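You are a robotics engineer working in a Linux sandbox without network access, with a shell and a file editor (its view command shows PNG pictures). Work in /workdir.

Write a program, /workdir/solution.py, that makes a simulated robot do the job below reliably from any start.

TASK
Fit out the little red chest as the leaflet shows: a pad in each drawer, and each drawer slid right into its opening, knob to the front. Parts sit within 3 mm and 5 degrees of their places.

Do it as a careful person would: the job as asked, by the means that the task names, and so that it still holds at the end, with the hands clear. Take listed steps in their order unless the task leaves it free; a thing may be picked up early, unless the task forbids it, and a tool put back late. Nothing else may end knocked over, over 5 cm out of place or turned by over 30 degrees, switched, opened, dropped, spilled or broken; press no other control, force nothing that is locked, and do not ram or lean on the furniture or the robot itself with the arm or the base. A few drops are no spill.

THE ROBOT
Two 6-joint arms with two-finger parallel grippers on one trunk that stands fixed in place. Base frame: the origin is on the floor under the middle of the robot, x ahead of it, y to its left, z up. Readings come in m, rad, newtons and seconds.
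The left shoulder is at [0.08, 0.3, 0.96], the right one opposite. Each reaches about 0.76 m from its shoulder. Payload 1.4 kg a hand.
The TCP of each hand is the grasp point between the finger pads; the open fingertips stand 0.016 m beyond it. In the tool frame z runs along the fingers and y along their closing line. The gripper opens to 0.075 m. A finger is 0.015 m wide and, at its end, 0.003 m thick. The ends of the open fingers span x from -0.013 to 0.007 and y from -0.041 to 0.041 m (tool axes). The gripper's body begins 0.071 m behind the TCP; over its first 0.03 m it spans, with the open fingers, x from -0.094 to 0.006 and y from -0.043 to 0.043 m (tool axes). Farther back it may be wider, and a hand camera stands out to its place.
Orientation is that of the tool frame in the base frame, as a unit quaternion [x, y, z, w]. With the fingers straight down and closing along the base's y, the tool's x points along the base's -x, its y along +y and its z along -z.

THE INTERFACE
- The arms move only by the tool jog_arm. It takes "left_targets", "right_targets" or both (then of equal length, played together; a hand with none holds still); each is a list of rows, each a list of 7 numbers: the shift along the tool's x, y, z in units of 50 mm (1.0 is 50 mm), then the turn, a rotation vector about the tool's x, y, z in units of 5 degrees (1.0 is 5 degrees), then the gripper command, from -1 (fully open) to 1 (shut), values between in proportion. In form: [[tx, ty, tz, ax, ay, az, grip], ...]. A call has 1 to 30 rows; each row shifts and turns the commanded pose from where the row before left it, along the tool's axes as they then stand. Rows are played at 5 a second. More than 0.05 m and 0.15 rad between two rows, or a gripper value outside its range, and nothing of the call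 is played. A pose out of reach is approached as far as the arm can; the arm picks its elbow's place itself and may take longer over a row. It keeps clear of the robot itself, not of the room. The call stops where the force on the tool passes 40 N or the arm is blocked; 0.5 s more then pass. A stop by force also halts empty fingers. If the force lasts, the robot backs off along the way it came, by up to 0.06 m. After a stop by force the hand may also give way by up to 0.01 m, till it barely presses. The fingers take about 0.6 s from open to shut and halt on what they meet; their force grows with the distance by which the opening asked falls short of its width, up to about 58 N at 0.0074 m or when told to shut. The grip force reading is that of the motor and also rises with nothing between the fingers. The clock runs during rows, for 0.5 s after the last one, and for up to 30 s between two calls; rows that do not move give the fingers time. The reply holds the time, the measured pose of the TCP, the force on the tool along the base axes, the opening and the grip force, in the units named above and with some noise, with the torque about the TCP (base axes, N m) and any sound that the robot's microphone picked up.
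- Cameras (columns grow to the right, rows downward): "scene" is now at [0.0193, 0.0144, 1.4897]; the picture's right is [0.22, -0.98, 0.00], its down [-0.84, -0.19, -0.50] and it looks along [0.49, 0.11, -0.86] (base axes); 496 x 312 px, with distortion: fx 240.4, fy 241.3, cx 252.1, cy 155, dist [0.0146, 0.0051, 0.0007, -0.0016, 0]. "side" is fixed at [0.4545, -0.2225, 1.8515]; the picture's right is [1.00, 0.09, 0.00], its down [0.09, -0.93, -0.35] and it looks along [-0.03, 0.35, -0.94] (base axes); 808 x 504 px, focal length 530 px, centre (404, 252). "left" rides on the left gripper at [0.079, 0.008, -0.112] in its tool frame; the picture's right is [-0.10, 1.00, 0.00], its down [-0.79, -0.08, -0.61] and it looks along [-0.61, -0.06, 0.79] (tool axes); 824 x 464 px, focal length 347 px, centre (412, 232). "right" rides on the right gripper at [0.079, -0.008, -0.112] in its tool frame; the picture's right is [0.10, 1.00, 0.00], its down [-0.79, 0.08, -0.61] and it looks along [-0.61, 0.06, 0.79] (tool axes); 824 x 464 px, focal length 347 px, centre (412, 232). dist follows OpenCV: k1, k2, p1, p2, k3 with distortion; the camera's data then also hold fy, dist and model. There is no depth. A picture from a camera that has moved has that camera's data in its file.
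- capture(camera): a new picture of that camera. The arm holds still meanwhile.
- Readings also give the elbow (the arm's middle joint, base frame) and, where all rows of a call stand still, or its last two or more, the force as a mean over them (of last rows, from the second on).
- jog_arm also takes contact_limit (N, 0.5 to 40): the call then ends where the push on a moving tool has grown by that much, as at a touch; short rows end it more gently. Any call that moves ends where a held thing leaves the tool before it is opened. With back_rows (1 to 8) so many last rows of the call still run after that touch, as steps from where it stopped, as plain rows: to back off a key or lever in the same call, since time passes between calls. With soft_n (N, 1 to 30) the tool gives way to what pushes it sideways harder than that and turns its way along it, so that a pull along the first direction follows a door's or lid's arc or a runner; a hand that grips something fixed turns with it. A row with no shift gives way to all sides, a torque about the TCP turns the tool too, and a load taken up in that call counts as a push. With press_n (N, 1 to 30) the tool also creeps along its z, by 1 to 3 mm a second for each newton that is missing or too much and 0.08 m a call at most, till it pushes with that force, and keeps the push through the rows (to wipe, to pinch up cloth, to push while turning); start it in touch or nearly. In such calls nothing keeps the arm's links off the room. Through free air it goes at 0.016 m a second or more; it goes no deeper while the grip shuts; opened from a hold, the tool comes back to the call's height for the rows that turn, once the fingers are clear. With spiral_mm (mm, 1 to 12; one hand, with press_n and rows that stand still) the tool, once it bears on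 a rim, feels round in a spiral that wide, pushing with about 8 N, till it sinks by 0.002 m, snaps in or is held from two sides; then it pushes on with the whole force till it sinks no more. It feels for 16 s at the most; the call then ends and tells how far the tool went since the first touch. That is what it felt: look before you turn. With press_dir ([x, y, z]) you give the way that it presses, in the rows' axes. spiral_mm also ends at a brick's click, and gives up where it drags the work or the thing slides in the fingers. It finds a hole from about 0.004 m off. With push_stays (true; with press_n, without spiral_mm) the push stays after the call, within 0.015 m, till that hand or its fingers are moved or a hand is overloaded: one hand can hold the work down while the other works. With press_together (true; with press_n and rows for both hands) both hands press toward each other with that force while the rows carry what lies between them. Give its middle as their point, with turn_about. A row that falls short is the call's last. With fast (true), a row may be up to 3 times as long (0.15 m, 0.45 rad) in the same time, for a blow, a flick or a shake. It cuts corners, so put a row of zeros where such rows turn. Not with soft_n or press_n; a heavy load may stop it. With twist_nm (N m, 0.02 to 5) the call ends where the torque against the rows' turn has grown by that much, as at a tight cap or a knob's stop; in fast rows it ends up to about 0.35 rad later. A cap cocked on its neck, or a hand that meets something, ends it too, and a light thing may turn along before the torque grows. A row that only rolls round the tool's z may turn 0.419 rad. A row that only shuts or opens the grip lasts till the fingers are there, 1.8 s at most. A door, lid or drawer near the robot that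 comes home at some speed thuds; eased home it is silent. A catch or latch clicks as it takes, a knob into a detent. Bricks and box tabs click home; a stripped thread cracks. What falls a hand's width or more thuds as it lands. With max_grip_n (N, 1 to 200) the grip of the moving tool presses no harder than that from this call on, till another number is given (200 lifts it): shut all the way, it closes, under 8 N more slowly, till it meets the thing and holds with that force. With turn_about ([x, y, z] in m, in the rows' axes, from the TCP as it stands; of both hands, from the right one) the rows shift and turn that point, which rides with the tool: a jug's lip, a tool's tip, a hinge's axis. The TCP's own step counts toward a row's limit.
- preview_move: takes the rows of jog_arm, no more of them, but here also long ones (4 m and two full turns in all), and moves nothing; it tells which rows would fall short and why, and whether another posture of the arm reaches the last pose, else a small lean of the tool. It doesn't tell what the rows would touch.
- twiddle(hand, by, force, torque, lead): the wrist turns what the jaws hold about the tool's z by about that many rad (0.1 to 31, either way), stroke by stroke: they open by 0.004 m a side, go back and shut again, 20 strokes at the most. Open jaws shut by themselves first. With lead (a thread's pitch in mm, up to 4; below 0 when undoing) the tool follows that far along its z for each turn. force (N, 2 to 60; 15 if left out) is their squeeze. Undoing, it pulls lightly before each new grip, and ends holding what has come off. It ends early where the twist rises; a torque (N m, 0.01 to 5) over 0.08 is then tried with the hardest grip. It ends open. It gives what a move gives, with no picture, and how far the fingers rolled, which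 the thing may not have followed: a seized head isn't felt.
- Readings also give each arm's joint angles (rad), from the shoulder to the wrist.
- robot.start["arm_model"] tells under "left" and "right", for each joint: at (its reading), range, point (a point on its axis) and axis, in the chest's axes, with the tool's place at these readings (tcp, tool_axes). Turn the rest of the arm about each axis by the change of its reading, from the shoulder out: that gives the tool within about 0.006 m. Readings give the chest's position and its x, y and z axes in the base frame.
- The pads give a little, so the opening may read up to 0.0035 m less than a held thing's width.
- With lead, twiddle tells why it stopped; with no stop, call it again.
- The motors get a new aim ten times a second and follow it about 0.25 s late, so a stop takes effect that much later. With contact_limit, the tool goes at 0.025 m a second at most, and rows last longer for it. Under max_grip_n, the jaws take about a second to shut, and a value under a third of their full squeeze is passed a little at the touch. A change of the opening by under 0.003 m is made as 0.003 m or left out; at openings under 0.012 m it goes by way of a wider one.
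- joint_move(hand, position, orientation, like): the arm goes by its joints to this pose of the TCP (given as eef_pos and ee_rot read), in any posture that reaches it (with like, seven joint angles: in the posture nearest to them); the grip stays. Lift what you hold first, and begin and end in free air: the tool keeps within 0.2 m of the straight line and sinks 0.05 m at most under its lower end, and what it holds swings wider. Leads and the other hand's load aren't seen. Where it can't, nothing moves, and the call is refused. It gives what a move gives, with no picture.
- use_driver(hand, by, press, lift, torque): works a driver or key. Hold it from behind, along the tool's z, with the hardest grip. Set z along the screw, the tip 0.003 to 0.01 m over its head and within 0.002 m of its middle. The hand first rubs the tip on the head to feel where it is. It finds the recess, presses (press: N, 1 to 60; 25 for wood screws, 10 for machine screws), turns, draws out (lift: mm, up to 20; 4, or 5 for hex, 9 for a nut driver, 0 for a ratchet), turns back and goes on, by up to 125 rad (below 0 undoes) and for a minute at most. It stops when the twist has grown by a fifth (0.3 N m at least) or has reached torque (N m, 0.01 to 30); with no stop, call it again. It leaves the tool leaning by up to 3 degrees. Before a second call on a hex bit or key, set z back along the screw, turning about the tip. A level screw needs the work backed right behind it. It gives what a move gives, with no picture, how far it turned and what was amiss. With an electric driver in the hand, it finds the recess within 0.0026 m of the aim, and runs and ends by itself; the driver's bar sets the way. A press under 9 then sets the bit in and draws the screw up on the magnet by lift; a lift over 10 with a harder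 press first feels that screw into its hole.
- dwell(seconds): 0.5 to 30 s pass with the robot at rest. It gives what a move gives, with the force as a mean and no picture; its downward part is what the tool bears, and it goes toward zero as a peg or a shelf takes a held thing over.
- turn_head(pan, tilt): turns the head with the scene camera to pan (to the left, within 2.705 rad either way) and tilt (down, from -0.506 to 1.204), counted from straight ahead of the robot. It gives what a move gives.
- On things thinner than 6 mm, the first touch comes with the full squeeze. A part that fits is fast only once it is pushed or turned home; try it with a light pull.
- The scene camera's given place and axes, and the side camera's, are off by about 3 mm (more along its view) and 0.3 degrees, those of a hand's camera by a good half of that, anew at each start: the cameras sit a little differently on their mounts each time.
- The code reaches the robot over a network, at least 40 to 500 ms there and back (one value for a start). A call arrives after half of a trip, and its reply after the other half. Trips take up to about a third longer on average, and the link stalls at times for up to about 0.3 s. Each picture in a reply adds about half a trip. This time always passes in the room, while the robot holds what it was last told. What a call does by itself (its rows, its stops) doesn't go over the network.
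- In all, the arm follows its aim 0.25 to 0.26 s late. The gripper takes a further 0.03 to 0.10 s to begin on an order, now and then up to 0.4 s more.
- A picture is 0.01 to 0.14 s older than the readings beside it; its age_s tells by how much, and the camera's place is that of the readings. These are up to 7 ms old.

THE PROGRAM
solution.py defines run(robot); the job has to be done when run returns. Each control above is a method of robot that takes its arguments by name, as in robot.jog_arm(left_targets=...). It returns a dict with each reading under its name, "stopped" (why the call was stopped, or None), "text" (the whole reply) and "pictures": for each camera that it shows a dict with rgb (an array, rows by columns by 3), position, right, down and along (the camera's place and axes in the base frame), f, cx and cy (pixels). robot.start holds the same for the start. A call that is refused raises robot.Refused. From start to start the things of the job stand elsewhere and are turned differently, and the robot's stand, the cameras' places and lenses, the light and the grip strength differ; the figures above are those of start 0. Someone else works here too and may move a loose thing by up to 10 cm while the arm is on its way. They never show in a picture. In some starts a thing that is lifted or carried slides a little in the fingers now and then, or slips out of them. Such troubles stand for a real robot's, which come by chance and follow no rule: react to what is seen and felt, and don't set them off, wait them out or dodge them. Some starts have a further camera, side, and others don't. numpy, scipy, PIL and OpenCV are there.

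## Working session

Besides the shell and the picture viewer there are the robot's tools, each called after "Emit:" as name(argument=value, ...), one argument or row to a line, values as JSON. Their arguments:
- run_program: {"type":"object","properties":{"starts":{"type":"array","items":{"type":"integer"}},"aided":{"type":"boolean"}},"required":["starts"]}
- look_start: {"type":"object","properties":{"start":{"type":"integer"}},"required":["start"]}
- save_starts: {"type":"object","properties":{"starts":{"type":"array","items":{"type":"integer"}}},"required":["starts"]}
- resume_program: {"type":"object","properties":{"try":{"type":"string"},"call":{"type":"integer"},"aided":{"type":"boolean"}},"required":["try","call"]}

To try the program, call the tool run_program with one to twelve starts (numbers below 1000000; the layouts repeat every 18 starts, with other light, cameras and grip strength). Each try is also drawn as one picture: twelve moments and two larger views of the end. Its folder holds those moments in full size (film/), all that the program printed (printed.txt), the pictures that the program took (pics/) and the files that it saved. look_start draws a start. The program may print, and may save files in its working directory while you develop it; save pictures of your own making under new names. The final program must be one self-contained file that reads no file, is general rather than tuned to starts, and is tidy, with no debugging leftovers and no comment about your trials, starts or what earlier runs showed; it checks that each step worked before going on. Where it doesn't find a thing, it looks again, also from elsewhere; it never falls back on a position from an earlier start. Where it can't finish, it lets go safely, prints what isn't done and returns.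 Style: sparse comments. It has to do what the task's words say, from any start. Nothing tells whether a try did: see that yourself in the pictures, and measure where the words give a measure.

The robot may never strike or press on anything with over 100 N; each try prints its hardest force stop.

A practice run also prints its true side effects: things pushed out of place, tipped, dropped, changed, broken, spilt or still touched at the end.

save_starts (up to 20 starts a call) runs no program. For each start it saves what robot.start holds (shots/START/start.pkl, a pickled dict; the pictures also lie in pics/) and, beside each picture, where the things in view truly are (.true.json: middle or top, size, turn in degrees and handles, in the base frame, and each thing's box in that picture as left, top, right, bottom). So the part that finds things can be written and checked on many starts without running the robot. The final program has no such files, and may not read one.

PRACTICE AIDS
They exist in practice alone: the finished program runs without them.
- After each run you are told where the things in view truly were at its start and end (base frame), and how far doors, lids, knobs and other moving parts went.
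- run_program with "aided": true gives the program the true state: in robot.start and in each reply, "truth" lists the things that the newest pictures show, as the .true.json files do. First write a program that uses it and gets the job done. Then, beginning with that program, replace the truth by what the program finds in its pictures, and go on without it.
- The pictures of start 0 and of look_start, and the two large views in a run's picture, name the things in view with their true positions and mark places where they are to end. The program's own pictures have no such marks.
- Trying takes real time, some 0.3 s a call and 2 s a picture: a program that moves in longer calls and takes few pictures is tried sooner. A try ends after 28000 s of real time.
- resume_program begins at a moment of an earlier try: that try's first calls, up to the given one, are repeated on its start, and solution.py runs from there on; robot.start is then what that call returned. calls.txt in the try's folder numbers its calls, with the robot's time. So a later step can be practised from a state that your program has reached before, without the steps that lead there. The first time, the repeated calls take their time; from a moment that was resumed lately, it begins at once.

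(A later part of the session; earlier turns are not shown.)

```bash
cd /workdir; cat src/a_geometry.py src/b_shapes.py src/d_arm.py src/e_world.py
```

```text
"""Fits out the drawer chest: a pad into each drawer, each drawer into its opening.

The head camera maps the table. A hand camera measures each part against its known shape just
before it is handled, so that the arm's own errors drop out. The chest is pushed round if its
front can't be reached. Frames of things: origin under the middle, y from front to back, z up.
"""
import contextlib
import functools
import itertools

import cv2
import numpy as np
from scipy.spatial import cKDTree
from scipy.spatial.transform import Rotation

TABLE = 0.74
SIDE = {"left": 1.0, "right": -1.0}
UP = np.array([0.0, 0.0, 1.0])


# ---------------------------------------------------------------- poses

def pose(R=np.eye(3), p=(0.0, 0.0, 0.0)):
    T = np.zeros(np.broadcast_shapes(np.shape(R)[:-2], np.shape(p)[:-1]) + (4, 4))
    T[..., :3, :3], T[..., :3, 3], T[..., 3, 3] = R, p, 1
    return T


def shift(x=0.0, y=0.0, z=0.0):
    return pose(p=np.stack(np.broadcast_arrays(x, y, z), -1))


def about(axis, angle):
    T = pose(p=np.zeros(np.shape(angle) + (3,)))
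    i, j = (axis + 1) % 3, (axis + 2) % 3
    T[..., i, i] = T[..., j, j] = np.cos(angle)
    T[..., j, i], T[..., i, j] = np.sin(angle), -np.sin(angle)
    return T


rx, ry, rz = (functools.partial(about, axis) for axis in range(3))


def inv(T):
    R = np.swapaxes(T[..., :3, :3], -1, -2)
    return pose(R, -(R @ T[..., :3, 3:])[..., 0])


def apply(T, points):
    return np.asarray(points) @ np.swapaxes(T[..., :3, :3], -1, -2) + T[..., None, :3, 3]


def rotvec(T):
    return Rotation.from_matrix(T[..., :3, :3]).as_rotvec()


def from_vector(v):
    return pose(Rotation.from_rotvec(v[3:]).as_matrix(), v[:3])


def to_vector(T):
    return np.concatenate([T[..., :3, 3], rotvec(T)], -1)


def on_table(x, y, yaw):
    return shift(x, y, TABLE) @ rz(yaw)


def yaw_of(T):
    return np.arctan2(T[..., 1, 0] - T[..., 0, 1], T[..., 0, 0] + T[..., 1, 1])


def flat(T):
    return on_table(T[0, 3], T[1, 3], yaw_of(T))


def askew(T):
    """Whether a thing at T lies on something else than the table."""
    return T[2, 2] < np.cos(0.13) or T[2, 3] > TABLE + 0.013


def turned(T):
    return T @ rz(np.pi)


def raised(T, height):
    return shift(z=height) @ T


def facing(T, like):
    return turned(T) if T[:3, 1] @ like[:3, 1] < 0 else T


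def wrap(a):
    return (a + np.pi) % (2 * np.pi) - np.pi


def gap(A, B):
    """Distance and angle between two poses."""
    cos = ((A[..., :3, :3] * B[..., :3, :3]).sum((-1, -2)) - 1) / 2
    return np.linalg.norm(A[..., :3, 3] - B[..., :3, 3], axis=-1), np.arccos(np.clip(cos, -1, 1))


def grid(*axes):
    return np.stack(np.meshgrid(*axes, indexing="ij"), -1).reshape(-1, len(axes))

# ---------------------------------------------------------------- shapes

# Colours of top and side faces, relative to the grey of the table top.
COLOURS = {
    "red": ((0.94, 0.56, 0.59), (0.36, 0.03, 0.06)), "gold": ((1.5, 1.2, 0.55), (0.62, 0.47, 0.06)),
    "teal": ((0.9, 1.43, 1.33), (0.28, 0.68, 0.58)), "yellow": ((1.6, 1.52, 1.04), (0.79, 0.7, 0.26)),
    "pink": ((1.72, 1.31, 1.46), (0.84, 0.5, 0.58)), "purple": ((1.4, 1.27, 1.58), (0.63, 0.5, 0.68)),
    "cream": ((1.52, 1.45, 1.3), (0.84, 0.77, 0.66)), "black": ((0.28, 0.26, 0.26), (0.14, 0.12, 0.11)),
    "lining": ((1.35, 1.33, 1.33), (1.16, 1.13, 1.1)), "bevel": ((0.28, 0.26, 0.26),) * 2,
}
# The leaflet's order: lower left, lower right, upper left, upper right.
DRAWERS = ("teal", "yellow", "pink", "purple")
PADS = ("black", "black", "cream", "cream")
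CELL_X, CELL_Z, CELL_HALF, CELL_HEIGHT = 0.03075, (0.020, 0.0555), 0.02875, 0.0315
FRONT = -0.047


class Shape:
    """A thing made of coloured boxes (colour, x0, x1, y0, y1, z0, z1 in mm)."""

    def __init__(self, half, height, boxes):
        self.half, self.height, self.boxes = np.array(half), height, boxes
        self.colour = np.array([COLOURS[b[0]] for b in boxes])
        limits = np.array([b[1:] for b in boxes]).reshape(-1, 3, 2) / 1000
        self.lo, self.hi = limits.min(2), limits.max(2)
        points, along = [], []
        for box, lo, hi in zip(boxes, self.lo, self.hi):
            for axis in np.flatnonzero(hi - lo > 0.0135):
                spans = list(zip(lo, hi))
                spans[axis] = np.linspace(lo[axis] + 0.003, hi[axis] - 0.003,
                                          int((hi - lo)[axis] / 0.004))
                points.append(grid(*spans))
                along.append(np.tile(np.eye(3)[axis], (len(points[-1]), 1)))
        edges = np.hstack([np.vstack(points), np.vstack(along)])
        edges = edges[np.unique(np.round(edges / 0.001), axis=0, return_index=True)[1]]
        self.edge, self.edge_along = edges[:, :3], edges[:, 3:]


def chest_shape():
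    boxes = [("gold", -60.5, 60.5, -44, 44, 0, 16), ("red", -63.5, 63.5, 43, 47, 16, 91)]
    boxes += [("red", x - 2, x + 2, -47, 47, 16, 91) for x in (-61.5, 0, 61.5)]
    boxes += [("red", -63.5, 63.5, -47, 47, z, z + 4) for z in (16, 51.5, 87)]
    for s in (-1, 1):
        boxes += [("gold", s * 53.8, s * 55.2, -39.2, 39.2, 90, 91.1),
                  ("gold", -55.2, 55.2, s * 37.8, s * 39.2, 90, 91.1)]
    return Shape((0.0635, 0.047), 0.091, boxes)


def drawer_shape(colour):
    boxes = [("lining", -25, 25, -42, 42, 1, 3), (colour, -28, 28, -45, 45, 0, 1),
             ("gold", -5.5, 5.5, -60, -54, 9.5, 20.5), ("gold", -3, 3, -54, -45, 12, 18)]
    for s in (-1, 1):
        boxes += [(colour, s * 25.1, s * 28, -45, 45, 0, 30),
                  (colour, -28, 28, s * 42.1, s * 45, 0, 30),
                  ("lining", s * 25, s * 25.1, -42, 42, 3, 29.9),
                  ("lining", -25, 25, s * 42, s * 42.1, 3, 29.9)]
    return Shape((0.028, 0.045), 0.030, boxes)


def pad_shape(colour, width=None):
    if colour == "black":
        boxes = [("black", 24.2, -39.4, 39.4, 1.6, 20.2), ("black", 22.6, -41, 41, 1.6, 20.2),
                 ("bevel", 22.6, -39.4, 39.4, 1.6, 21.8)]
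    else:
        boxes = [("cream", 24.5, -40.5, 40.5, 0, 13), ("cream", 23.5, -41.5, 41.5, 0, 13)]
        boxes += [("cream", 23, y - 8.9, y + 8.9, 13, 20.5) for y in (-31.1, -10.4, 10.4, 31.1)]
    squeeze = 500 * width / boxes[0][1] if width else 1.0
    return Shape((0.0245, 0.0415), 0.022, [(name, -x * squeeze, x * squeeze, *rest) for name, x, *rest in boxes])


class Shapes(dict):
    """Shapes by kind. The pads are foam: (colour, width) is one that is squeezed to that width."""

    def __missing__(self, kind):
        return self.setdefault(kind, pad_shape(*kind))


SHAPES = Shapes(chest=chest_shape(), **{c: drawer_shape(c) for c in DRAWERS}, **{c: pad_shape(c) for c in PADS})


def cast(origin, rays, items):
    """Distance and expected colour along rays, for items given as (kind, pose)."""
    depth = np.full(len(rays), np.inf)
    colour = np.ones((len(rays), 3))
    for kind, T in items:
        shape = SHAPES[kind]
        o = apply(inv(T), origin)[0]
        d = rays @ T[:3, :3] + 1e-12
        a, b = (shape.lo.min(0) - o) / d, (shape.hi.max(0) - o) / d
        near = np.flatnonzero(np.minimum(a, b).max(1) < np.maximum(a, b).min(1))
        d = d[near]
        a, b = (shape.lo - o) / d[:, None], (shape.hi - o) / d[:, None]
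        enter = np.minimum(a, b)
        t = enter.max(2)
        t[(t > np.maximum(a, b).min(2)) | (t < 0)] = np.inf
        box = t.argmin(1)
        t = t.min(1)
        hit = np.flatnonzero(t < depth[near])
        axis = enter[hit, box[hit]].argmax(1)
        lit = np.clip(-np.sign(d[hit, axis]) * T[2, axis], 0, 1)[:, None] ** 2
        shade = np.ones(len(hit))
        if kind == "chest":
            p = o + t[hit, None] * d[hit]
            inside = (abs(p[:, 0]) < 0.06) & (abs(p[:, 1]) < 0.0469) & (abs(p[:, 2] - 0.0535) < 0.034)
            shade[inside] = (0.6 + 0.2 * lit[inside, 0]) * np.exp((FRONT - p[inside, 1]) / 0.04)
            lit[inside] = 0
        top, side = shape.colour[box[hit]].transpose(1, 0, 2)
        depth[near[hit]] = t[hit]
        colour[near[hit]] = (lit * top + (1 - lit) * side) * shade[:, None]
    return depth, colour


# ---------------------------------------------------------------- arms

UPPER, FORE, FORE_BEND, WRIST, HAND, HAND_OFFSET = 0.264, 0.2522, 0.2403, 0.074, 0.1662, 0.0446
LOW = np.array([-2.58, -1.536, 0.36, -1.536, 0.035, -2.059])
HIGH = np.array([2.58, 2.059, 3.054, 1.536, 3.107, 2.059])
PARK = np.array([-1.15, -0.1, 1.85, 1.3, np.pi / 2, 0.0])
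WIDEST, GRIP_N = 0.075, 10
FAST, STEADY, SLOW, CREEP = 0.03, 0.018, 0.008, 0.002


class Trouble(Exception):
    """A step went otherwise than planned; the table has to be looked at anew."""


def tool(yaw, lean, side=0.0):
    """Fingers down with the camera looking along yaw; lean points them that way, side to its left."""
    return rz(yaw) @ rx(side) @ ry(np.pi - lean)


def camera_pose(picture):
    u, _, v = np.linalg.svd(np.c_[picture["right"], picture["down"], picture["along"]])
    return pose(u @ v, picture["position"])


def finger_balls():
    balls = []
    for z in (15, 8, 1, -8, -18, -28, -39, -50):
        far = np.interp(z, (-67, -43, 1, 16), (-60, -54, -23, -9))
        thick = np.interp(z, (-50, -5, 16), (25, 9, 2))
        balls += [(2, 1, z, 1), (2, thick - 1, z, 1), (far + 1, 1, z, 1), (far / 2, 0.8 * thick - 1, z, 1)]
    return np.array(balls) / 1000


FINGER_BALLS = finger_balls()
HAND_BALLS = np.vstack([grid((-82, -57, -32, -7), (-31, 0, 31), (-78,), (13,)),
                        grid((-44.6,), (0,), (-120, -166), (38,)), grid((30, 55), (0,), (-124,), (14,)),
                        [(80, 0, -114, 22), (90, 0, -128, 22)]]) / 1000


def hand_balls(opening):
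    finger = FINGER_BALLS + (0, opening / 2, 0, 0)
    return np.vstack([finger, finger * (1, -1, 1, 1), HAND_BALLS])


def placed(T, balls):
    points = apply(T.astype(np.float32), balls[:, :3].astype(np.float32))
    return np.concatenate([points, np.broadcast_to(balls[:, 3:], points.shape[:-1] + (1,))], -1, dtype=np.float32)


class Arm:
    """An arm in the head camera's map. Its joint offsets are learnt from what its camera sees."""

    def __init__(self, robot, name):
        self.robot, self.name, self.side = robot, name, SIDE[name]
        self.base = np.array([0.06, 0.3 * self.side, 0.96])
        self.offset = np.zeros(9)
        self.doubt = np.diag(np.square([0.01, 0.018, 0.025, 0.045, 0.035, 0.055, 0.005, 0.005, 0.002]))
        self.read(robot.start)
        self.aim, self.heading, self.trim = self.q.copy(), np.zeros(6), np.zeros((2, 6))
        self.span, self.load, self.held, self.snags = WIDEST, None, None, []
        self.lens, self.grey = robot.start["pictures"][name], np.full(3, 140.0)
        self.mount = inv(self.pose) @ camera_pose(self.lens)

    def read(self, reply):
        self.q = np.delete(reply[self.name + "_joint angles"], 2)
        self.opening = reply[self.name + "_opening"]

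    def chain(self, q, offset):
        """Poses of the elbow, the wrist and the tool."""
        a, b, c, d, e, f = np.moveaxis(q + offset[:6], -1, 0)
        elbow = shift(*(self.base + offset[6:])) @ rz(-self.side * a) @ shift(0.02) @ ry(b) @ shift(z=UPPER) @ ry(c)
        wrist = elbow @ ry(-FORE_BEND) @ shift(z=FORE) @ ry(FORE_BEND + d)
        hand = wrist @ shift(z=WRIST) @ rx(self.side * (np.pi / 2 - e)) @ rz(-self.side * f)
        return elbow, wrist, hand @ shift(HAND_OFFSET, 0, HAND)

    def forward(self, q):
        return self.chain(q, self.offset)[2]

    @property
    def pose(self):
        return self.forward(self.q)

    def joints(self, T):
        """Joint readings for tool poses, and the slack left to the limits (below 0: out of reach)."""
        x, y, z = np.moveaxis((T @ (-HAND_OFFSET, 0, -HAND, 1))[..., :3] - self.base - self.offset[6:], -1, 0)
        yaw = np.arctan2(y, x)
        A = rz(-yaw) @ T
        pitch = np.arctan2(A[..., 0, 2], A[..., 2, 2]) % (2 * np.pi)
        side = -np.arcsin(np.clip(A[..., 1, 2], -1, 1))
        roll = np.arctan2(A[..., 1, 0], A[..., 1, 1])
        r, z = np.hypot(x, y) - 0.02 - WRIST * np.sin(pitch), z - WRIST * np.cos(pitch)
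        bend = np.arccos(np.clip((r * r + z * z - UPPER ** 2 - FORE ** 2) / (2 * UPPER * FORE), -1, 1))
        lift = np.arctan2(r, z) - np.arctan2(FORE * np.sin(bend), UPPER + FORE * np.cos(bend))
        q = np.stack([-self.side * yaw, lift, bend + FORE_BEND, pitch - lift - bend - FORE_BEND,
                      np.pi / 2 - self.side * side, -self.side * roll], -1) - self.offset[:6]
        return q, np.minimum((q - LOW) * (1, 1, 0.25, 1, 1, 1), HIGH - q).min(-1) - 0.02

    def nearest(self, T):
        return np.clip(self.joints(T)[0], LOW + (0.04, 0.04, 0.2, 0.04, 0.04, 0.04), HIGH - 0.04)

    def carried(self, T):
        """The load as items, with the tool at T."""
        return self.load.squeezed(self.opening).items(T @ self.held) if self.load else []

    def solids(self):
        """Convex solids that cover the arm, as another camera sees it."""
        elbow, wrist, _ = (T[:3, 3] for T in self.chain(self.q, self.offset))
        cube, balls = grid(*[(-1, 1)] * 3), placed(self.pose, hand_balls(self.opening))
        links = [np.vstack([a + 0.06 * cube, b + 0.06 * cube]) for a, b in ((self.base, elbow), (elbow, wrist))]
        links.append((balls[:, None, :3] + (balls[:, None, 3:] + 0.008) * cube).reshape(-1, 3))
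        return links + [corners(*item, 0.008) for item in self.carried(self.pose)]

    def balls(self, q, opening):
        """Balls (x, y, z, radius) that fill the hand and the forearm."""
        elbow, wrist, hand = self.chain(q, self.offset)
        forearm = grid([0], [0], (0.13, 0.19, FORE), [0.036])
        return np.concatenate([placed(hand, hand_balls(opening)), placed(elbow @ ry(-FORE_BEND), forearm)], -2)

    def friction(self, q, heading):
        """How far the command has to lead each joint to move it that way."""
        reach = UPPER * np.sin(q[1]) + FORE * np.sin(q[1] + q[2] - FORE_BEND)
        band = np.array([0.0035, 0.002 + 0.024 * max(reach, 0.2), 0.0065, 0.004, 0.0045, 0.004])
        return heading * band + np.where(heading > 0, *self.trim)

    def play(self, aims, free):
        poses = self.chain(np.vstack([self.aim, aims]), np.zeros(9))[2]
        rows = to_vector(inv(poses[:-1]) @ poses[1:]) / np.repeat((0.05, np.radians(5)), 3)
        rows = np.c_[rows, np.full(len(rows), 1 - 2 * self.span / WIDEST)]
        for first in range(0, len(rows), 30):
            reply = self.robot.jog_arm(**{self.name + "_targets": rows[first:first + 30].tolist()},
                                       max_grip_n=GRIP_N)
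            self.read(reply)
            self.aim = aims[first:first + 30][-1]
            astray = " short" in reply["text"] or free and gap(self.forward(self.aim), self.pose)[0] > 0.035
            if reply["stopped"] or astray:
                self.aim = self.q.copy()
                self.snags.append(self.pose)
                raise Trouble(f"the {self.name} arm was stopped: {reply['stopped'] or 'it fell short'}")

    def follow(self, corners, pace, free=True):
        """Move the joints through these corners, the tool going pace metres a row."""
        aims, aim, last = [], self.aim, self.q
        asked = np.zeros(6, bool)
        for corner in corners:
            samples = self.forward(np.linspace(last, corner, 9))
            way, angle = gap(samples[:-1], samples[1:])
            count = int(max(8 * way.max() / pace, 8 * angle.max() / min(0.1, 8 * pace),
                            abs(corner - last).max() / min(0.08, 8 * pace))) + 1
            moving = abs(corner - last) > 0.0008
            self.heading = np.where(moving, np.sign(corner - last), self.heading)
            asked |= moving
            for q in np.linspace(last, corner, count + 1)[1:]:
                aim = np.where(asked, q + self.friction(q, self.heading), aim)
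                aims.append(aim)
            last = corner
        self.play(np.array(aims + aims[-1:] * (pace > SLOW)), free)
        if free:
            J = to_vector(inv(self.pose) @ self.forward(self.q + 1e-4 * np.eye(6))) * np.repeat((1e4, 1e3), 3)
            miss = self.aim - self.q - self.friction(last, self.heading)
            miss = np.linalg.solve(J @ J.T + 0.1 ** 2 * np.eye(6), J @ J.T @ miss).clip(-0.008, 0.008) * asked
            self.trim = np.clip(self.trim + 0.55 * miss * [self.heading > 0, self.heading < 0], -0.02, 0.02)

    def line(self, poses, pace, free=True):
        """Move the tool straight from pose to pose."""
        path, last = [], self.pose
        for T in poses:
            way, angle = gap(last, T)
            step = to_vector(inv(last) @ T)
            count = int(max(way / max(2 * pace, 0.01), angle / 0.1)) + 1
            path += [last @ from_vector(step * (i + 1) / count) for i in range(count)]
            last = T
        q, slack = self.joints(np.array(path))
        if slack.min() < -0.015:
            raise Trouble(f"out of the {self.name} arm's reach")
        self.follow(q, pace, free)

    def settle(self, T, within=0.001):
        for _ in range(4):
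            way, angle = gap(self.pose, T)
            if way < within and angle < 8 * within:
                break
            self.line([T], SLOW)

    def grip(self, span):
        self.span = span
        for _ in range(6):
            before = self.opening
            with contextlib.suppress(Trouble):
                self.play(np.tile(self.aim, (2, 1)), False)
            if abs(self.opening - span) < 0.001 or abs(self.opening - before) < 0.0005:
                break

    def empty(self):
        """Shut the fingers to feel whether the load has slipped out."""
        self.grip(0.0)
        if self.opening < SHUT:
            self.load.last, self.load = flat(self.pose @ self.held), None
        return self.load is None

    def park(self):
        """End a move to the parking place by its joints, which also sets the command anew."""
        T = self.chain(PARK, np.zeros(9))[2]
        turn = Rotation.from_matrix(T[:3, :3]).as_quat().tolist()
        self.read(self.robot.joint_move(hand=self.name, position=T[:3, 3].tolist(), orientation=turn,
                                        like=np.insert(PARK, 2, 0.0).tolist()))
        self.aim = PARK.copy()

    def view(self, picture, T, opening):
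        fingers = [(FINGER + (0, opening / 2, 0)) * (1, s, 1) for s in (1, -1)]
        return View(picture, T @ self.mount, [apply(T, solid) for solid in [BODY] + fingers], T[:2, 3], self.grey)

    def look(self):
        for _ in range(3):
            picture = self.robot.capture(camera=self.name)["pictures"][self.name]
            if gap(camera_pose(picture), self.chain(self.q, np.zeros(9))[2] @ self.mount)[0] < 0.0015:
                break
            self.read(self.robot.dwell(seconds=0.5))
        view = self.view(picture, self.pose, self.opening)
        self.grey = view.grey
        return view

    @functools.lru_cache(maxsize=None)
    def window(self, opening):
        """A view in the tool's frame, and how far each pixel is clear of the fingers and the border."""
        view = self.view(self.lens, pose(), opening)
        inner = cv2.distanceTransform(np.pad(view.open, 1).astype(np.uint8), cv2.DIST_L2, 3)[1:-1, 1:-1]
        return view, np.minimum(inner / 45, 1)

    def learn(self, seen, mapped, scatter):
        """Correct the joint offsets by a thing that stands on the table; returns its pose after that."""
        def place(offset):
            T = self.chain(self.q, offset)[2] @ relative
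            return np.r_[T[:3, 3] - mapped[:3, 3], rotvec(T @ inv(mapped))]

        relative = inv(self.pose) @ seen
        miss = place(self.offset)
        H = np.stack([place(self.offset + 1e-4 * step) - miss for step in np.eye(9)], 1) / 1e-4
        noise = np.hypot((0.003, 0.003, 0.001, 0.006, 0.006, 0.03), 1.5 * scatter)
        self.doubt += np.diag([0.002 ** 2] * 6 + [0.0005 ** 2] * 3)
        for shifted in ([0, 1, 5], [2, 3, 4]):
            if miss @ np.linalg.solve(H @ self.doubt @ H.T + np.diag(noise ** 2), miss) > 5.5 ** 2:
                noise[shifted] = 1.0
        gain = self.doubt @ H.T @ np.linalg.inv(H @ self.doubt @ H.T + np.diag(noise ** 2))
        self.offset, self.doubt = self.offset - gain @ miss, self.doubt - gain @ H @ self.doubt
        return self.pose @ relative


# ---------------------------------------------------------------- the table and what is on it

STEP = 0.01
GROUND = grid(np.arange(80) * STEP + 0.1, np.arange(160) * STEP - 0.8)
WITHIN_REACH = np.hypot(GROUND[:, 0] - 0.06, abs(GROUND[:, 1]) - 0.3) < 0.85


def home(cell):
    return shift(CELL_X * (-1, 1)[cell % 2], FRONT + 0.045, CELL_Z[cell // 2])


def corners(kind, T, margin=0.0):
    if kind == "leaflet":
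        w, h = LEAFLET_SIZE
        board = apply(rx(np.pi / 2 - LEAFLET_LEAN), grid((-w / 2, w / 2), (0, h), [0.0]))
        return apply(T, np.vstack([board, grid((-w / 2, w / 2), [0.193], [0.0])]))
    return apply(T, grid(*zip(SHAPES[kind].lo.min(0) - margin, SHAPES[kind].hi.max(0) + margin)))


@functools.lru_cache(maxsize=None)
def outline(kind):
    """Small balls round a thing's sides."""
    (w, d), h = SHAPES[kind].half - 0.003, SHAPES[kind].height - 0.003
    heights = np.linspace(0.003, h, 4 if kind == "chest" else 2)
    balls = [grid((-w, w), np.linspace(-d, d, 7), heights, [0.003]),
             grid(np.linspace(-w, w, int(w / 0.007))[1:-1], (-d, d), heights, [0.003])]
    return np.vstack(balls + [[(0, -0.054, 0.015, 0.007)]] * (kind in DRAWERS))


def box_distance(balls, T, half):
    """Least distance of each row of balls from a box."""
    top = T[2, 3] + abs(T[2, :3]) @ half
    low = (balls[..., 2] - balls[..., 3]).reshape(-1, balls.shape[-2]).min(0) < top + 0.04
    balls = balls[..., low, :]
    out = abs((balls[..., :3] - T[:3, 3].astype(np.float32)) @ T[:3, :3].astype(np.float32)) - np.float32(half)
    x, y, z = np.moveaxis(np.maximum(out, 0), -1, 0)
    return (np.sqrt(x * x + y * y + z * z) - balls[..., 3]).min(-1, initial=0.04)


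class Thing:
    """A thing of the job, with what is inside it; T is None while it is held or its place is unknown."""

    def __init__(self, kind, last=None):
        self.kind, self.inside, self.T, self.last = kind, [], None, last

    def seated(self):
        return bool(self.inside) and np.allclose(self.inside[0][1], SEATED)

    def lose(self):
        self.last, self.T = self.T, None

    def squeezed(self, width):
        return Thing((self.kind, round(width, 4))) if self.kind in PADS else self

    def items(self, T=None):
        T = self.T if T is None else T
        return [(self.kind, T)] + [(kind, T @ place) for kind, place in self.inside]

    def distance(self, balls):
        found = []
        for kind, T in self.items():
            shape = SHAPES[kind]
            if kind == self.kind or kind in DRAWERS:
                found.append(box_distance(balls, T @ shift(z=shape.height / 2), np.r_[shape.half, shape.height / 2]))
            if kind in DRAWERS:
                found.append(box_distance(balls, T @ shift(0, -0.0525, 0.015), np.array([0.006, 0.0075, 0.006])))
        return np.min(found, 0)


class World:
    """Where the leaflet, the chest and the loose parts are, and where the table top is bare."""

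    def __init__(self):
        self.leaflet = self.ground = self.bare = None
        self.chest, self.drawers = Thing("chest"), [Thing(kind) for kind in DRAWERS]
        self.parts = self.drawers + [Thing(kind) for kind in PADS]
        self.out = []

    def set_in(self, cell, out):
        """Note that this cell's drawer is in the chest and stands out by so much."""
        self.out[cell:cell + 1] = [out]
        self.parts = [part for part in self.parts if part is not self.drawers[cell]]
        self.chest.inside = [item for i, out in enumerate(self.out)
                             for item in self.drawers[i].items(home(i) @ shift(y=-out))]

    def take_out(self, T):
        """Note that the drawer set in last stands on the table after all."""
        drawer = self.drawers[len(self.out) - 1]
        drawer.T, self.out, self.parts = T, self.out[:-1], self.parts + [drawer]
        self.chest.inside = self.chest.inside[:2 * len(self.out)]

    def things(self, *but):
        return [thing for thing in [self.chest] + self.parts if thing.T is not None and thing not in but]

    def items(self, *but):
        return [item for thing in self.things(*but) for item in thing.items()]

    def spots(self):
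        keep = WITHIN_REACH.copy()
        if self.leaflet is not None:
            local = apply(inv(self.leaflet), np.c_[GROUND, np.zeros(len(GROUND))])
            keep &= (local[:, 1] < -0.015) | (abs(local[:, 0]) > 0.225)
        if self.ground is not None:
            keep &= cv2.dilate(self.bare, np.ones((9, 9), np.uint8)).ravel() > 0
        return GROUND[keep]

    def map_ground(self, view):
        """Find how far each spot lies inside the bare table top; the job's things count as bare."""
        light, tint = tones(cv2.GaussianBlur(view.rgb, (0, 0), 0.7))
        bare = (np.linalg.norm(tint, axis=2) < 0.035) & (light > -0.55) & (light < 0.4)
        bare = np.maximum(bare * view.open, 1 - view.beside([corners(*item, 0.008) for item in self.items()], 2))
        bare = view.sample(bare, view.project(np.c_[GROUND, np.full(len(GROUND), TABLE)])) > 0.7
        bare = bare.reshape(80, 160).astype(np.uint8)
        cells = np.round((np.vstack([corners(*item) for item in self.items()])[:, :2] - GROUND[0]) / STEP)
        known = cv2.fillConvexPoly(np.zeros_like(bare), cv2.convexHull(cells[:, ::-1].astype(np.int32)), 1)
        bare = cv2.morphologyEx(bare | known, cv2.MORPH_OPEN, np.ones((5, 5), np.uint8)) | known
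        labels = cv2.connectedComponents(bare, connectivity=4)[1]
        bare = (labels == labels[known > 0][0]) & (cv2.distanceTransform(1 - known, cv2.DIST_L2, 5) * STEP < 0.14)
        self.ground = np.maximum(cv2.distanceTransform(bare.astype(np.uint8), cv2.DIST_L2, 5) * STEP, 0.03 * known)
        self.ground = self.ground.astype(np.float32)
        self.bare = cv2.dilate(np.float32(self.ground > 0), np.ones((7, 7), np.uint8))

    def footing(self, kind, places):
        """How far inside the bare table top a thing would stand at these places."""
        cells = (corners(kind, places)[..., :2] - GROUND[0]) / STEP
        return View.sample(self.ground, cells[..., ::-1]).min(-1)

    def room(self, balls):
        """Distance of each row of balls from the robot's beam and shoulders, and from the leaflet."""
        x, y, z, r = np.moveaxis(balls, -1, 0)
        shoulder = np.sqrt((x - 0.06) ** 2 + (abs(y) - 0.3) ** 2 + (z - z.clip(0.88, 1.0)) ** 2) - r - 0.063
        found = np.minimum(box_distance(balls, shift(0.05, 0, 0.85), np.array([0.127, 0.43, 0.058])), shoulder.min(-1))
        if self.leaflet is not None:
            board = self.leaflet @ rx(np.pi / 2 - LEAFLET_LEAN) @ shift(0, LEAFLET_SIZE[1] / 2, -0.04)
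            found = np.minimum(found, box_distance(balls, board, np.r_[np.divide(LEAFLET_SIZE, 2), 0.04] + 0.008))
        return found

    def headroom(self, balls):
        """Height of each row of balls over the table, or over what may lie beyond its bare part."""
        height = balls[..., 2] - balls[..., 3] - TABLE
        if self.ground is not None:
            cells = (balls[..., :2] - GROUND[0]) / STEP
            height = height - 0.05 * (1 - View.sample(self.bare, cells[..., ::-1]))
        return height.min(-1)

    def overhang(self, kind, places):
        """Whether a part carried at these places is over another thing (1), close to that or not (0)."""
        w, d = SHAPES[kind].half
        balls = placed(places, grid((-w, w), (-d, 0, d), [0.0], [0.0]))
        balls[..., 2] = TABLE + 0.01
        return np.clip(1 - np.min([thing.distance(balls) for thing in self.things()], 0, initial=1) / 0.02, 0, 1)

    def clearance(self, balls, *but):
        return np.min([self.room(balls)] + [thing.distance(balls) for thing in self.things(*but)], 0)
```

```bash
cd /workdir; cat src/f_motions.py src/g_observer.py
```

```text
# ---------------------------------------------------------------- the hand's paths round the things

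SHUT = 0.002
PUSH_STEP = 0.04, 0.6
TIP = shift(0.003, 0, -0.016)


def grasp_pose(tips, end, lean, back):
    """The tool in a part's frame: fingers on its long sides, the camera facing that end of it."""
    sin, cos = np.sin(lean), np.cos(lean)
    at = shift(0, -end * (back + 0.010 * sin + 0.003 * cos), tips + 0.016 * cos + 0.003 * sin)
    return at @ tool(end * np.pi / 2, lean)


def grasp_poses(tips, *styles):
    return np.array([grasp_pose(tips, end, *style) for end in (1, -1) for style in styles + ((-0.3, -0.02),)])


GRASPS = {**dict.fromkeys(DRAWERS, grasp_poses(0.007, (0.55, 0.03), (0.75, 0.03), (0.3, 0.03),
                                               (0.3, 0), (0.55, 0), (0, 0))),
          **dict.fromkeys(PADS, grasp_poses(0.0125, (0.3, 0), (0.55, 0), (0, 0),
                                            (0.72, 0), (0.3, 0.015), (0.55, 0.015)))}
GRASP_COSTS = np.tile(np.r_[0.03 * np.arange(6), 0.4], 2)
OPENING = {**dict.fromkeys(DRAWERS, 0.072), **dict.fromkeys(PADS, 0.066)}
SLIDING_GRASPS = 2


def descent(T):
    return np.stack([raised(T, 0.035), T], -3)


def filling(end):
    """A pad's poses in its drawer's frame: one end dips in and finds its wall, then the other follows."""
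    inside, depth, pitch = np.array([(0.01, -0.018, 0.2), (0.01, 0.008, 0.2), (-0.005, 0.008, 0.2),
                                     (-0.007, 0.006, 0)]).T
    return shift(0, end * (0.042 - inside), 0.030 - depth) @ rx(-end * pitch) @ shift(y=-end * 0.0415)


FILLINGS = np.array([filling(end) @ rz(yaw) for end in (1, -1) for yaw in (0, np.pi)])


def tamping(place):
    """The fingertips' way in a drawer's frame, from the raised part of a pad that lies there to its seat."""
    rise = place[2, :2] + place[:2, 3]
    spot = np.r_[rise / abs(rise).max() * (0.012, 0.026), 0.022]
    start, seat = apply(place, spot)[0], apply(SEATED, spot)[0]
    beyond = seat - np.r_[0.007 * rise / np.linalg.norm(rise), 0]
    return pose(p=np.array([start + 0.025 * UP, start - 0.003 * UP, np.r_[beyond[:2], start[2] - 0.008],
                            beyond - 0.006 * UP]))


def sliding(cell, side):
    """A drawer's poses in the chest's frame: a lower corner enters first and settles into the cell's."""
    wall, depth, floor, yaw, pitch = np.array([
        (0.005, -0.022, 0.006, 0.13, 0.12), (0.005, -0.008, 0.005, 0.13, 0.12), (0.005, 0.005, 0.005, 0.13, 0.12),
        (0.001, 0.005, -0.001, 0.13, 0.12), (-0.0015, 0.009, -0.001, 0.13, 0.1), (-0.001, 0.015, -0.001, 0.04, 0.05),
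        (0.0007, 0.053, 0.0003, 0, 0)]).T
    corner = home(cell) @ shift(side * (CELL_HALF - wall), depth - 0.045, floor)
    return corner @ rz(side * yaw) @ rx(pitch) @ shift(-side * 0.028, -0.045)


SLIDINGS = np.array([[sliding(cell, side) for side in (1, -1)] for cell in range(4)])


def poking(cell, out):
    """The tool's poses in the chest's frame as the edge of the shut fingers pushes a knob home."""
    fingers = tool(np.pi / 2, np.array([[0.6], [0.78]])) @ shift(0.016, 0, -0.0085)
    return home(cell) @ shift(0, np.array([-out - 0.014, 0.006]) - 0.060, 0.015) @ fingers


def pointing(yaw, lean, roll):
    """The tool with the tip of its shut fingers at the origin."""
    return tool(yaw, lean) @ rz(roll) @ TIP


def drawer_hands(floor):
    """Tool poses in a drawer's frame with the fingertips on its floor and the rest clear of its walls."""
    styles = grid(np.arange(12) * np.pi / 6, (0.15, 0.35, 0.5, 0.62, 0.9), np.arange(8) * np.pi / 4)
    hands = raised(pointing(*styles.T), floor + 0.003)
    balls = placed(hands, hand_balls(SHUT))
    height = balls[..., 2] - balls[..., 3]
    within = np.where(height[..., None] < 0.033, balls[..., :2], 0)
    low, high = within.min(1), within.max(1)
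    play = ((0.042, 0.07) - (high - low)) / 2
    good = (play > 0).all(1) & (height.min(1) > floor)
    return np.concatenate([(shift(*(play * (0, end) - (low + high) / 2).T) @ hands)[good] for end in (0, 1, -1)])


def pinch_hands():
    """Tool poses in a pad's frame that take it by one end, straight or a little askance."""
    hands = []
    for end, lean, yaw, tilt in grid((1, -1), (0.9, 0.7, 0.4, 0, -0.5), (0, 0.25, -0.25), (0, 0.2, -0.2)):
        tips = shift(0, -end * (0.031 - 0.02 * abs(yaw)), 0.009 + 0.03 * abs(tilt))
        hands.append(tips @ rz(end * np.pi / 2 + yaw) @ tool(0, lean) @ rx(tilt) @ shift(-0.003, 0, -0.016))
    return np.array(hands)


def push_hands(height, top):
    """Tool poses that touch the plane x = 0, up to the height top, with the fingertips alone."""
    styles = grid((0, 0.6, -0.6, 1.15, -1.15), (0.3, 0.55, 0.85) + (1.15,) * (top < 0.03), np.arange(8) * np.pi / 4)
    hands = raised(pointing(*styles.T), height)
    x, _, z, r = np.moveaxis(placed(hands, hand_balls(SHUT)), -1, 0)
    low, high = (np.where(part, x + r, -1).max(1)
                 for part in (z < height + 0.014, (z > height + 0.034) & (z - r < top + 0.012)))
    return (shift(-low) @ hands)[(high < low - 0.005) & ((z - r).min(1) > 0.6 * height)]


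def hook_hands():
    """Tool poses that reach over the chest and touch the top edge of the plane x = 0 from beyond it."""
    turns = pointing(*grid(np.pi + np.array((0, 0.4, -0.4, 0.8, -0.8)), (0.55, 0.68), [0]).T)
    return shift(-0.021 * turns[:, 0, 2] / turns[:, 2, 2] - 0.005 * abs(turns[:, 0, 1]), 0, 0.07) @ turns


def strokes(kind):
    """Spots to push at, in the middle and at both ends of each face, and how the thing then moves (vx, vy, turn)."""
    half, frames, twists = SHAPES[kind].half, [], []
    for face, end in itertools.product(range(4), (0, 1, -1)):
        yaw, (depth, width) = face * np.pi / 2, np.roll(half, face)
        aside = end * (width - 0.011)
        turn = -aside / np.sum((0.75 * half + 0.006) ** 2)
        frames.append(rz(yaw) @ shift(-depth, aside))
        twists.append(np.r_[rz(yaw)[:2, 0], turn] / np.hypot(1 / PUSH_STEP[0], turn / PUSH_STEP[1]))
    return np.array(frames), np.array(twists)


def pushed(twist, share):
    vx, vy, turn = np.moveaxis(twist * np.asarray(share)[..., None], -1, 0)
    return rz(turn / 2) @ shift(vx * np.sinc(turn / 2 / np.pi), vy * np.sinc(turn / 2 / np.pi)) @ rz(turn / 2)


PUSH_HANDS = np.concatenate([push_hands(0.026, 0.091), hook_hands()])
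HOOKED = PUSH_HANDS[:, 2, 3] > 0.06
PUSH_FRAMES, PUSH_TWISTS = strokes("chest")
PUSH_COSTS = np.where(HOOKED, np.tile((0.2, np.inf, np.inf), 4)[:, None],
                      np.repeat((0, np.inf, 0, 0), 3)[:, None])


@functools.lru_cache(maxsize=None)
def gestures(kind, filled):
    """Ways to move a part over the table, in its frame: tool poses, opening, the hand's shifts, the part's moves.

    A drawer is drawn along by its floor; a pad is pinched at one end, or nudged.
    """
    angle, length = grid(np.arange(16) * np.pi / 8, (0.03, 0.05, 0.075, 0.1, 0.13, 0.16, 0.2)).T
    ways = np.c_[np.cos(angle), np.sin(angle), 0 * angle]
    draws = np.linspace(0, ways.T * (length + 0.006), 3).transpose(2, 0, 1), pose(p=ways * length[:, None])
    if kind in DRAWERS:
        return [(drawer_hands(0.025 if filled else 0.003), SHUT, *draws)]
    found = [(pinch_hands(), WIDEST, *draws)]
    for frame, twist in zip(*strokes(kind)):
        moves = pushed(twist, np.outer((0.7, 1.4), (0, 0.5, 1)))
        shifts = (moves @ frame @ shift(np.array((-0.012, 0.004, 0.004))) - frame)[..., :3, 3]
        found.append((frame @ push_hands(0.009, 0.022), SHUT, shifts, moves[:, -1]))
    return found



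# ---------------------------------------------------------------- getting about and looking

HEAD = ((0.0, 1.05), (0.55, 1.0), (-0.55, 1.0), (0.0, 0.8))
STANDS = grid(np.arange(-0.04, 0.13, 0.02), (0, -0.04, 0.04, -0.08, 0.08), (0.02, 0.04, 0.06, 0.09, 0.13),
              (0, -0.25, 0.25, -0.5))
SWAYS = np.vstack([grid((0, 0.04, -0.04, 0.08, -0.08, 0.14, -0.14), [0], [0]),
                   grid(np.linspace(-0.21, 0.21, 15), np.linspace(-0.09, 0.09, 7), np.linspace(-0.06, 0.06, 5))])
SWAYS = SWAYS @ np.sin(np.outer((1, 2, 3), np.linspace(0, np.pi, 9)))
MOUTHS = np.vstack([apply(home(cell), grid((-0.012, 0, 0.012), [-0.045], (0.012, 0.02))) for cell in range(4)])
CROSS = np.vstack([grid([0], [FRONT], np.linspace(0.025, 0.08, 8)), grid(np.linspace(-0.05, 0.05, 12), [FRONT], [0.0535])])


class Observer:
    """Keeps the map of the table, and moves the hands through it."""

    def __init__(self, robot):
        self.robot, self.world = robot, World()
        self.arms, self.busy = [Arm(robot, name) for name in SIDE], None
        self.front_known = False
        self.random, self.setbacks = np.random.default_rng(0), 0

    def whim(self, shape):
        """Small random costs, so that what has failed isn't tried the same way again."""
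        return self.random.uniform(0, 0.12 * min(self.setbacks, 4), shape)

    def space(self, arm, q):
        """Clearance of the arm and its load at each row of joint readings."""
        balls = arm.balls(q, arm.opening)
        if arm.load:
            balls = np.concatenate([balls, placed(arm.forward(q) @ arm.held, outline(arm.load.kind))], -2)
        return np.minimum(self.world.clearance(balls), self.world.headroom(balls))

    def routes(self, arm, goal):
        """Rows of joint readings that lead to the goal: up, across with some sway, and down."""
        ends = arm.forward(np.array([arm.q, goal]))
        chord = (ends[1] - ends[0])[:3, 3] + 0.02 * np.cross(UP, ends[0, :3, 3] - arm.base)
        aside = np.cross(UP, chord) / np.linalg.norm(chord[:2])
        sways, routes = pose(p=SWAYS[..., None] * aside), []
        if arm.load:
            places = sways @ arm.forward(np.linspace(arm.q, goal, 9)) @ arm.held
            places = np.concatenate([np.linspace(places[:, i], places[:, i + 1], 3, axis=1) for i in range(8)], 1)
            toll = 3 + 10 * self.world.overhang(arm.load.kind, places[:, 1:])
            cost = (gap(places[:, :-1], places[:, 1:])[0] * toll).sum(1)
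            sways = sways[np.union1d(np.argsort(cost)[:8], np.arange(7))]
        for height in TABLE + np.array([0.0, 0.06, 0.08, 0.11, 0.14, 0.19, 0.26, 0.34]):
            first, last = arm.nearest(raised(ends, np.maximum(height - ends[:, 2, 3], 0)))
            poses = arm.forward(np.linspace(first, last, 9))
            poses[:, 2, 3] = np.linspace(poses[0, 2, 3], poses[-1, 2, 3], 9)
            routes += [[arm.q, first, *arm.nearest(sway @ poses)[1:-1], last, goal]
                       for sway in (sways if arm.load else sways[:7])]
        return np.array(routes)

    def travel(self, arm, goal):
        """Take the arm to these joint readings by a clear way, with its load kept low and over the bare table."""
        if self.busy not in (None, arm):
            self.park(self.busy)
        self.busy = arm
        routes = self.routes(arm, goal)
        q = np.concatenate([np.linspace(routes[:, i], routes[:, i + 1], 5, axis=1) for i in range(10)], 1)
        space, poses = np.array([self.space(arm, row) for row in q]), arm.forward(q)
        way, angle = gap(poses[:, :-1], poses[:, 1:])
        wanted = np.minimum(*[space[0, i] + 0.15 * gap(poses, poses[0, i])[0] for i in (0, -1)]).clip(0, 0.028)
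        toll = 1 + (np.maximum(wanted - space, 0) / 0.003) ** 2
        if arm.load:
            toll += 20 * (poses[..., 2, 3] - TABLE) + 10 * self.world.overhang(arm.load.kind, poses @ arm.held)
        cost = ((way + 0.05 * angle) * toll[:, 1:]).sum(1)
        cost[space.min(1) < min(0.006, space[0, 0] - 0.002, space[0, -1] - 0.002)] = np.inf
        if cost.min() == np.inf:
            raise Trouble(f"no clear way for the {arm.name} arm")
        for corners in np.split(routes[cost.argmin(), 1:], (1, -1)):
            if abs(corners[-1] - arm.q).max() > 0.02:
                arm.follow(corners, STEADY if arm.load else FAST)

    def park(self, arm):
        self.travel(arm, PARK)
        arm.park()
        self.busy = None

    def head_view(self, pan, tilt):
        self.robot.turn_head(pan=pan, tilt=tilt)
        picture = self.robot.capture(camera="scene")["pictures"]["scene"]
        return View(picture, camera_pose(picture), [BEAM] + (self.busy.solids() if self.busy else []), (0.45, 0))

    def in_view(self, view, thing):
        """The share of the thing's top that the picture can show."""
        shape = SHAPES[thing.kind]
        points = apply(thing.T, grid(*np.linspace(-shape.half, shape.half, 5).T, [shape.height]))
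        clear = cast(view.origin, points - view.origin, self.world.items(thing))[0] > 1
        return np.mean(clear * view.sample(view.open, view.project(points)))

    def review(self, view):
        """Take off the map what the head should see but doesn't."""
        gone = []
        for thing in self.world.things():
            if self.in_view(view, thing) > 0.7 and not askew(thing.T):
                T, support, _ = fit(view, thing, flat(thing.T), self.world.items(thing), LEVEL)
                score = rate(view, thing.kind, np.array([[*T[:2, 3], yaw_of(T)]]), view.open)[0]
                if support + score < 1.1 or np.any(np.array(gap(T, thing.T)) > (0.006, 0.07)):
                    gone.append(thing)
        for thing in gone:
            thing.lose()

    def missing(self):
        loads = [arm.load for arm in self.arms]
        return [thing for thing in [self.world.chest] + self.world.parts if thing.T is None and thing not in loads]

    def find(self, view, spread):
        """Look in this picture for all that is missing from the map."""
        world = self.world
        for thing in self.missing():
            solids = [corners(other.kind, other.T) for other in world.things()]
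            if world.leaflet is not None and thing is not world.chest:
                solids.append(corners("leaflet", world.leaflet))
            T = locate(view, thing, world.spots(), view.open * view.beside(solids), world.items(), spread)
            if T is not None:
                thing.T = flat(T)
                if thing is world.chest and thing.last is not None and gap(T, thing.last)[1] > 0.9:
                    self.front_known = False
                if thing.kind in DRAWERS and knob_lead(view, thing, world.items(thing)) < -0.1:
                    thing.T = turned(thing.T)

    def find_fallen(self, view, thing):
        """Look in this picture from the hand for a part that may have come down on another, or in its drawer."""
        world = self.world
        twins = [corners(*item) for item in world.items() if item[0] == thing.kind]
        thing.T = locate_fallen(view, thing, view.open * view.beside(twins), world.items())
        for drawer, kind in zip(world.drawers, PADS):
            if kind == thing.kind and drawer.T is not None and not drawer.inside:
                middle = apply(inv(drawer.T) @ (thing.last if thing.T is None else thing.T), (0, 0, 0.011))[0]
                if np.all(abs(middle) < ((0.06, 0.08, 1) if thing.T is None else (0.02, 0.03, 0.037))):
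                    if (place := lodging(view, drawer, kind)) is not None:
                        drawer.inside = [(kind, place)]
                        return world.parts.remove(thing)

    def seek(self, thing):
        """Look with a hand where the head can't see well: where the thing was, behind the chest, near and far."""
        world = self.world
        spots = [T[:2, 3] * share for T, share in ((thing.last, 1), (world.chest.T, 1.15)) if T is not None]
        for spot in spots + list(grid((0.24, 0.55), (0.2, -0.2))):
            if thing not in self.missing():
                break
            points = grid(*np.linspace(spot - 0.06, spot + 0.06, 5).T, [TABLE + 0.02])
            _, q, arm = self.vantage(np.r_[spot, TABLE + 0.1], np.linspace(-2, 2, 7), points, world.items())
            if q is not None:
                self.travel(arm, q)
                view = arm.look()
                if thing in world.parts and thing.last is not None and spot is spots[0]:
                    self.find_fallen(view, thing)
                self.find(view, ROUGH)

    def survey(self):
        """Bring the map up to date, looking from elsewhere for what the head doesn't show at once."""
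        world = self.world
        for angles in HEAD:
            view = self.head_view(*angles)
            if world.leaflet is None:
                spots = grid(np.arange(0.4, 1.0, 0.025), np.arange(-0.6, 0.6, 0.025))
                found = search(view, "leaflet", spots, view.open, 2)
                world.leaflet = found[0][1] if found and found[0][0] > 0.45 else None
            if angles == HEAD[0]:
                self.review(view)
                overview = view
            self.find(view, LEVEL)
            if not self.missing():
                break
        if world.ground is None and world.things():
            world.map_ground(overview)
        for thing in self.missing():
            self.seek(thing)
        if self.missing():
            raise Trouble("can't find these parts: " + ", ".join(thing.kind for thing in self.missing()))

    def viewpoint(self, arm, near, points, hidden_by):
        """Cost and joint readings of the place by the tool pose near that best shows these points."""
        back, aside, up, lean = STANDS.T
        steps = apply(rz(np.arctan2(-near[0, 1], near[1, 1])), np.c_[-back, aside, up])
        poses = pose(p=steps) @ near @ ry(-lean)
        q, slack = arm.joints(poses)
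        window, clear = arm.window(round(arm.opening, 2))
        local = apply(inv(poses), points)
        shown = 1.5 * window.sample(clear, window.project(local))
        sight = (poses @ arm.mount)[:, :3, 3] - points.mean(0)
        distance = np.linalg.norm(sight, axis=1)
        cost = 1.5 * distance + 0.6 * np.maximum(0.55 - sight[:, 2] / distance, 0)
        cost += 1.2 * gap(poses, near)[0] + abs(lean) / 4 + self.whim(cost.shape)
        if arm.load:
            cost += 0.12 * self.world.overhang(arm.load.kind, poses @ arm.held) + up
        best = np.argsort(cost - shown.mean(1) + 9 * (slack < 0.04))[:150]
        best = best[(slack[best] > 0.04) & (self.space(arm, q[best]) > 0.014)][:60]
        for i in best:
            eye = (poses[i] @ arm.mount)[:3, 3]
            cost[i] -= np.mean(shown[i] * (cast(eye, points - eye, hidden_by + arm.carried(poses[i]))[0] > 0.99))
        return min(((cost[i], q[i]) for i in best), key=lambda option: option[0], default=(np.inf, None))

    def vantage(self, spot, yaws, points, hidden_by):
        """Cost, joint readings and arm of the best look at the points round a spot, along one of the yaws."""
        nears = pose(p=spot) @ rz(yaws) @ shift(-0.06) @ tool(0, 0.3)
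        return min(((*self.viewpoint(arm, near, points, hidden_by), arm) for arm in self.arms for near in nears),
                   key=lambda option: option[0])

    def measure(self, arm, view, thing):
        """Set the thing's pose, and the arm's offsets, by this picture from the hand."""
        others = self.world.items(thing) + arm.carried(arm.pose)
        twins = [corners(*item) for item in others if item[0] == thing.kind]
        spots = thing.T[:2, 3] + grid(*[np.linspace(-0.11, 0.11, 23)] * 2)
        found = search(view, thing.kind, spots, view.open * view.beside(twins), 2)
        starts = [thing.T] + [facing(T, thing.T) for _, T in found]
        starts += [pose(thing.T[:3, :3], T[:3, 3]) for T in starts[1:2] if gap(T, thing.T)[1] > 0.15]
        T, support, scatter = max((fit(view, thing, T, others, ROUGH) for T in starts), key=lambda f: f[1])
        if support < 0.65:
            T, support, scatter = refit(view, thing, T, others, NEAR, ROUGH)
        if support < 0.45:
            thing.lose()
            if thing in self.world.parts:
                self.find_fallen(view, thing)
            raise Trouble(f"the {thing.kind} part isn't where it was")
        mapped, thing.T = thing.T, arm.learn(T, flat(thing.T), scatter)
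        view.move(arm.pose @ arm.mount)
        if np.any(np.array(gap(mapped, thing.T)) > (0.02, 0.25)):
            raise Trouble(f"the {thing.kind} part has moved")

    def inspect(self, arm, thing, near):
        """Measure a thing with the hand close to where it is going to work on it."""
        points = apply(thing.T, SHAPES[thing.kind].edge[::9])
        cost, q = self.viewpoint(arm, near, points, self.world.items(thing))
        if q is None:
            raise Trouble(f"the {arm.name} hand can't get a look at the {thing.kind} part")
        self.travel(arm, q)
        view = arm.look()
        self.measure(arm, view, thing)
        return view

    def find_front(self):
        """Look at one of the chest's long faces from close by, to tell its front from its back."""
        chest, options = self.world.chest, []
        for T in (chest.T, turned(chest.T)):
            yaws = yaw_of(T) + np.pi / 2 + np.array((0, 0.6, -0.6, 1.0, -1.0))
            points = apply(T, np.vstack([MOUTHS + (0, 0.008, 0), SHAPES["chest"].edge[::40]]))
            hidden_by = [("chest", T)] + self.world.items(chest)
            options.append((*self.vantage(apply(T, (0, FRONT, 0.05))[0], yaws, points, hidden_by), T))
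        cost, q, arm, T = min(options, key=lambda option: option[0])
        if q is None:
            raise Trouble("no hand can get a look at the chest")
        self.travel(arm, q)
        view, chest.T = arm.look(), turned(T)
        self.measure(arm, view, chest)
        pixels = [view.project(apply(turned(chest.T), points)) for points in (MOUTHS, CROSS)]
        mouths, cross = (np.log(view.sample(view.rgb, p)[view.sample(view.open, p) > 0.99] + 0.03) for p in pixels)
        if min(len(mouths), len(cross)) < 8:
            raise Trouble("too little of the chest's face is in view")
        contrast = np.median(abs(mouths - np.median(cross, 0)).max(1))
        note('    contrast', contrast, len(mouths), len(cross))
        if contrast > 0.5:
            chest.T = turned(chest.T)
            self.measure(arm, view, chest)
        self.front_known = True
```

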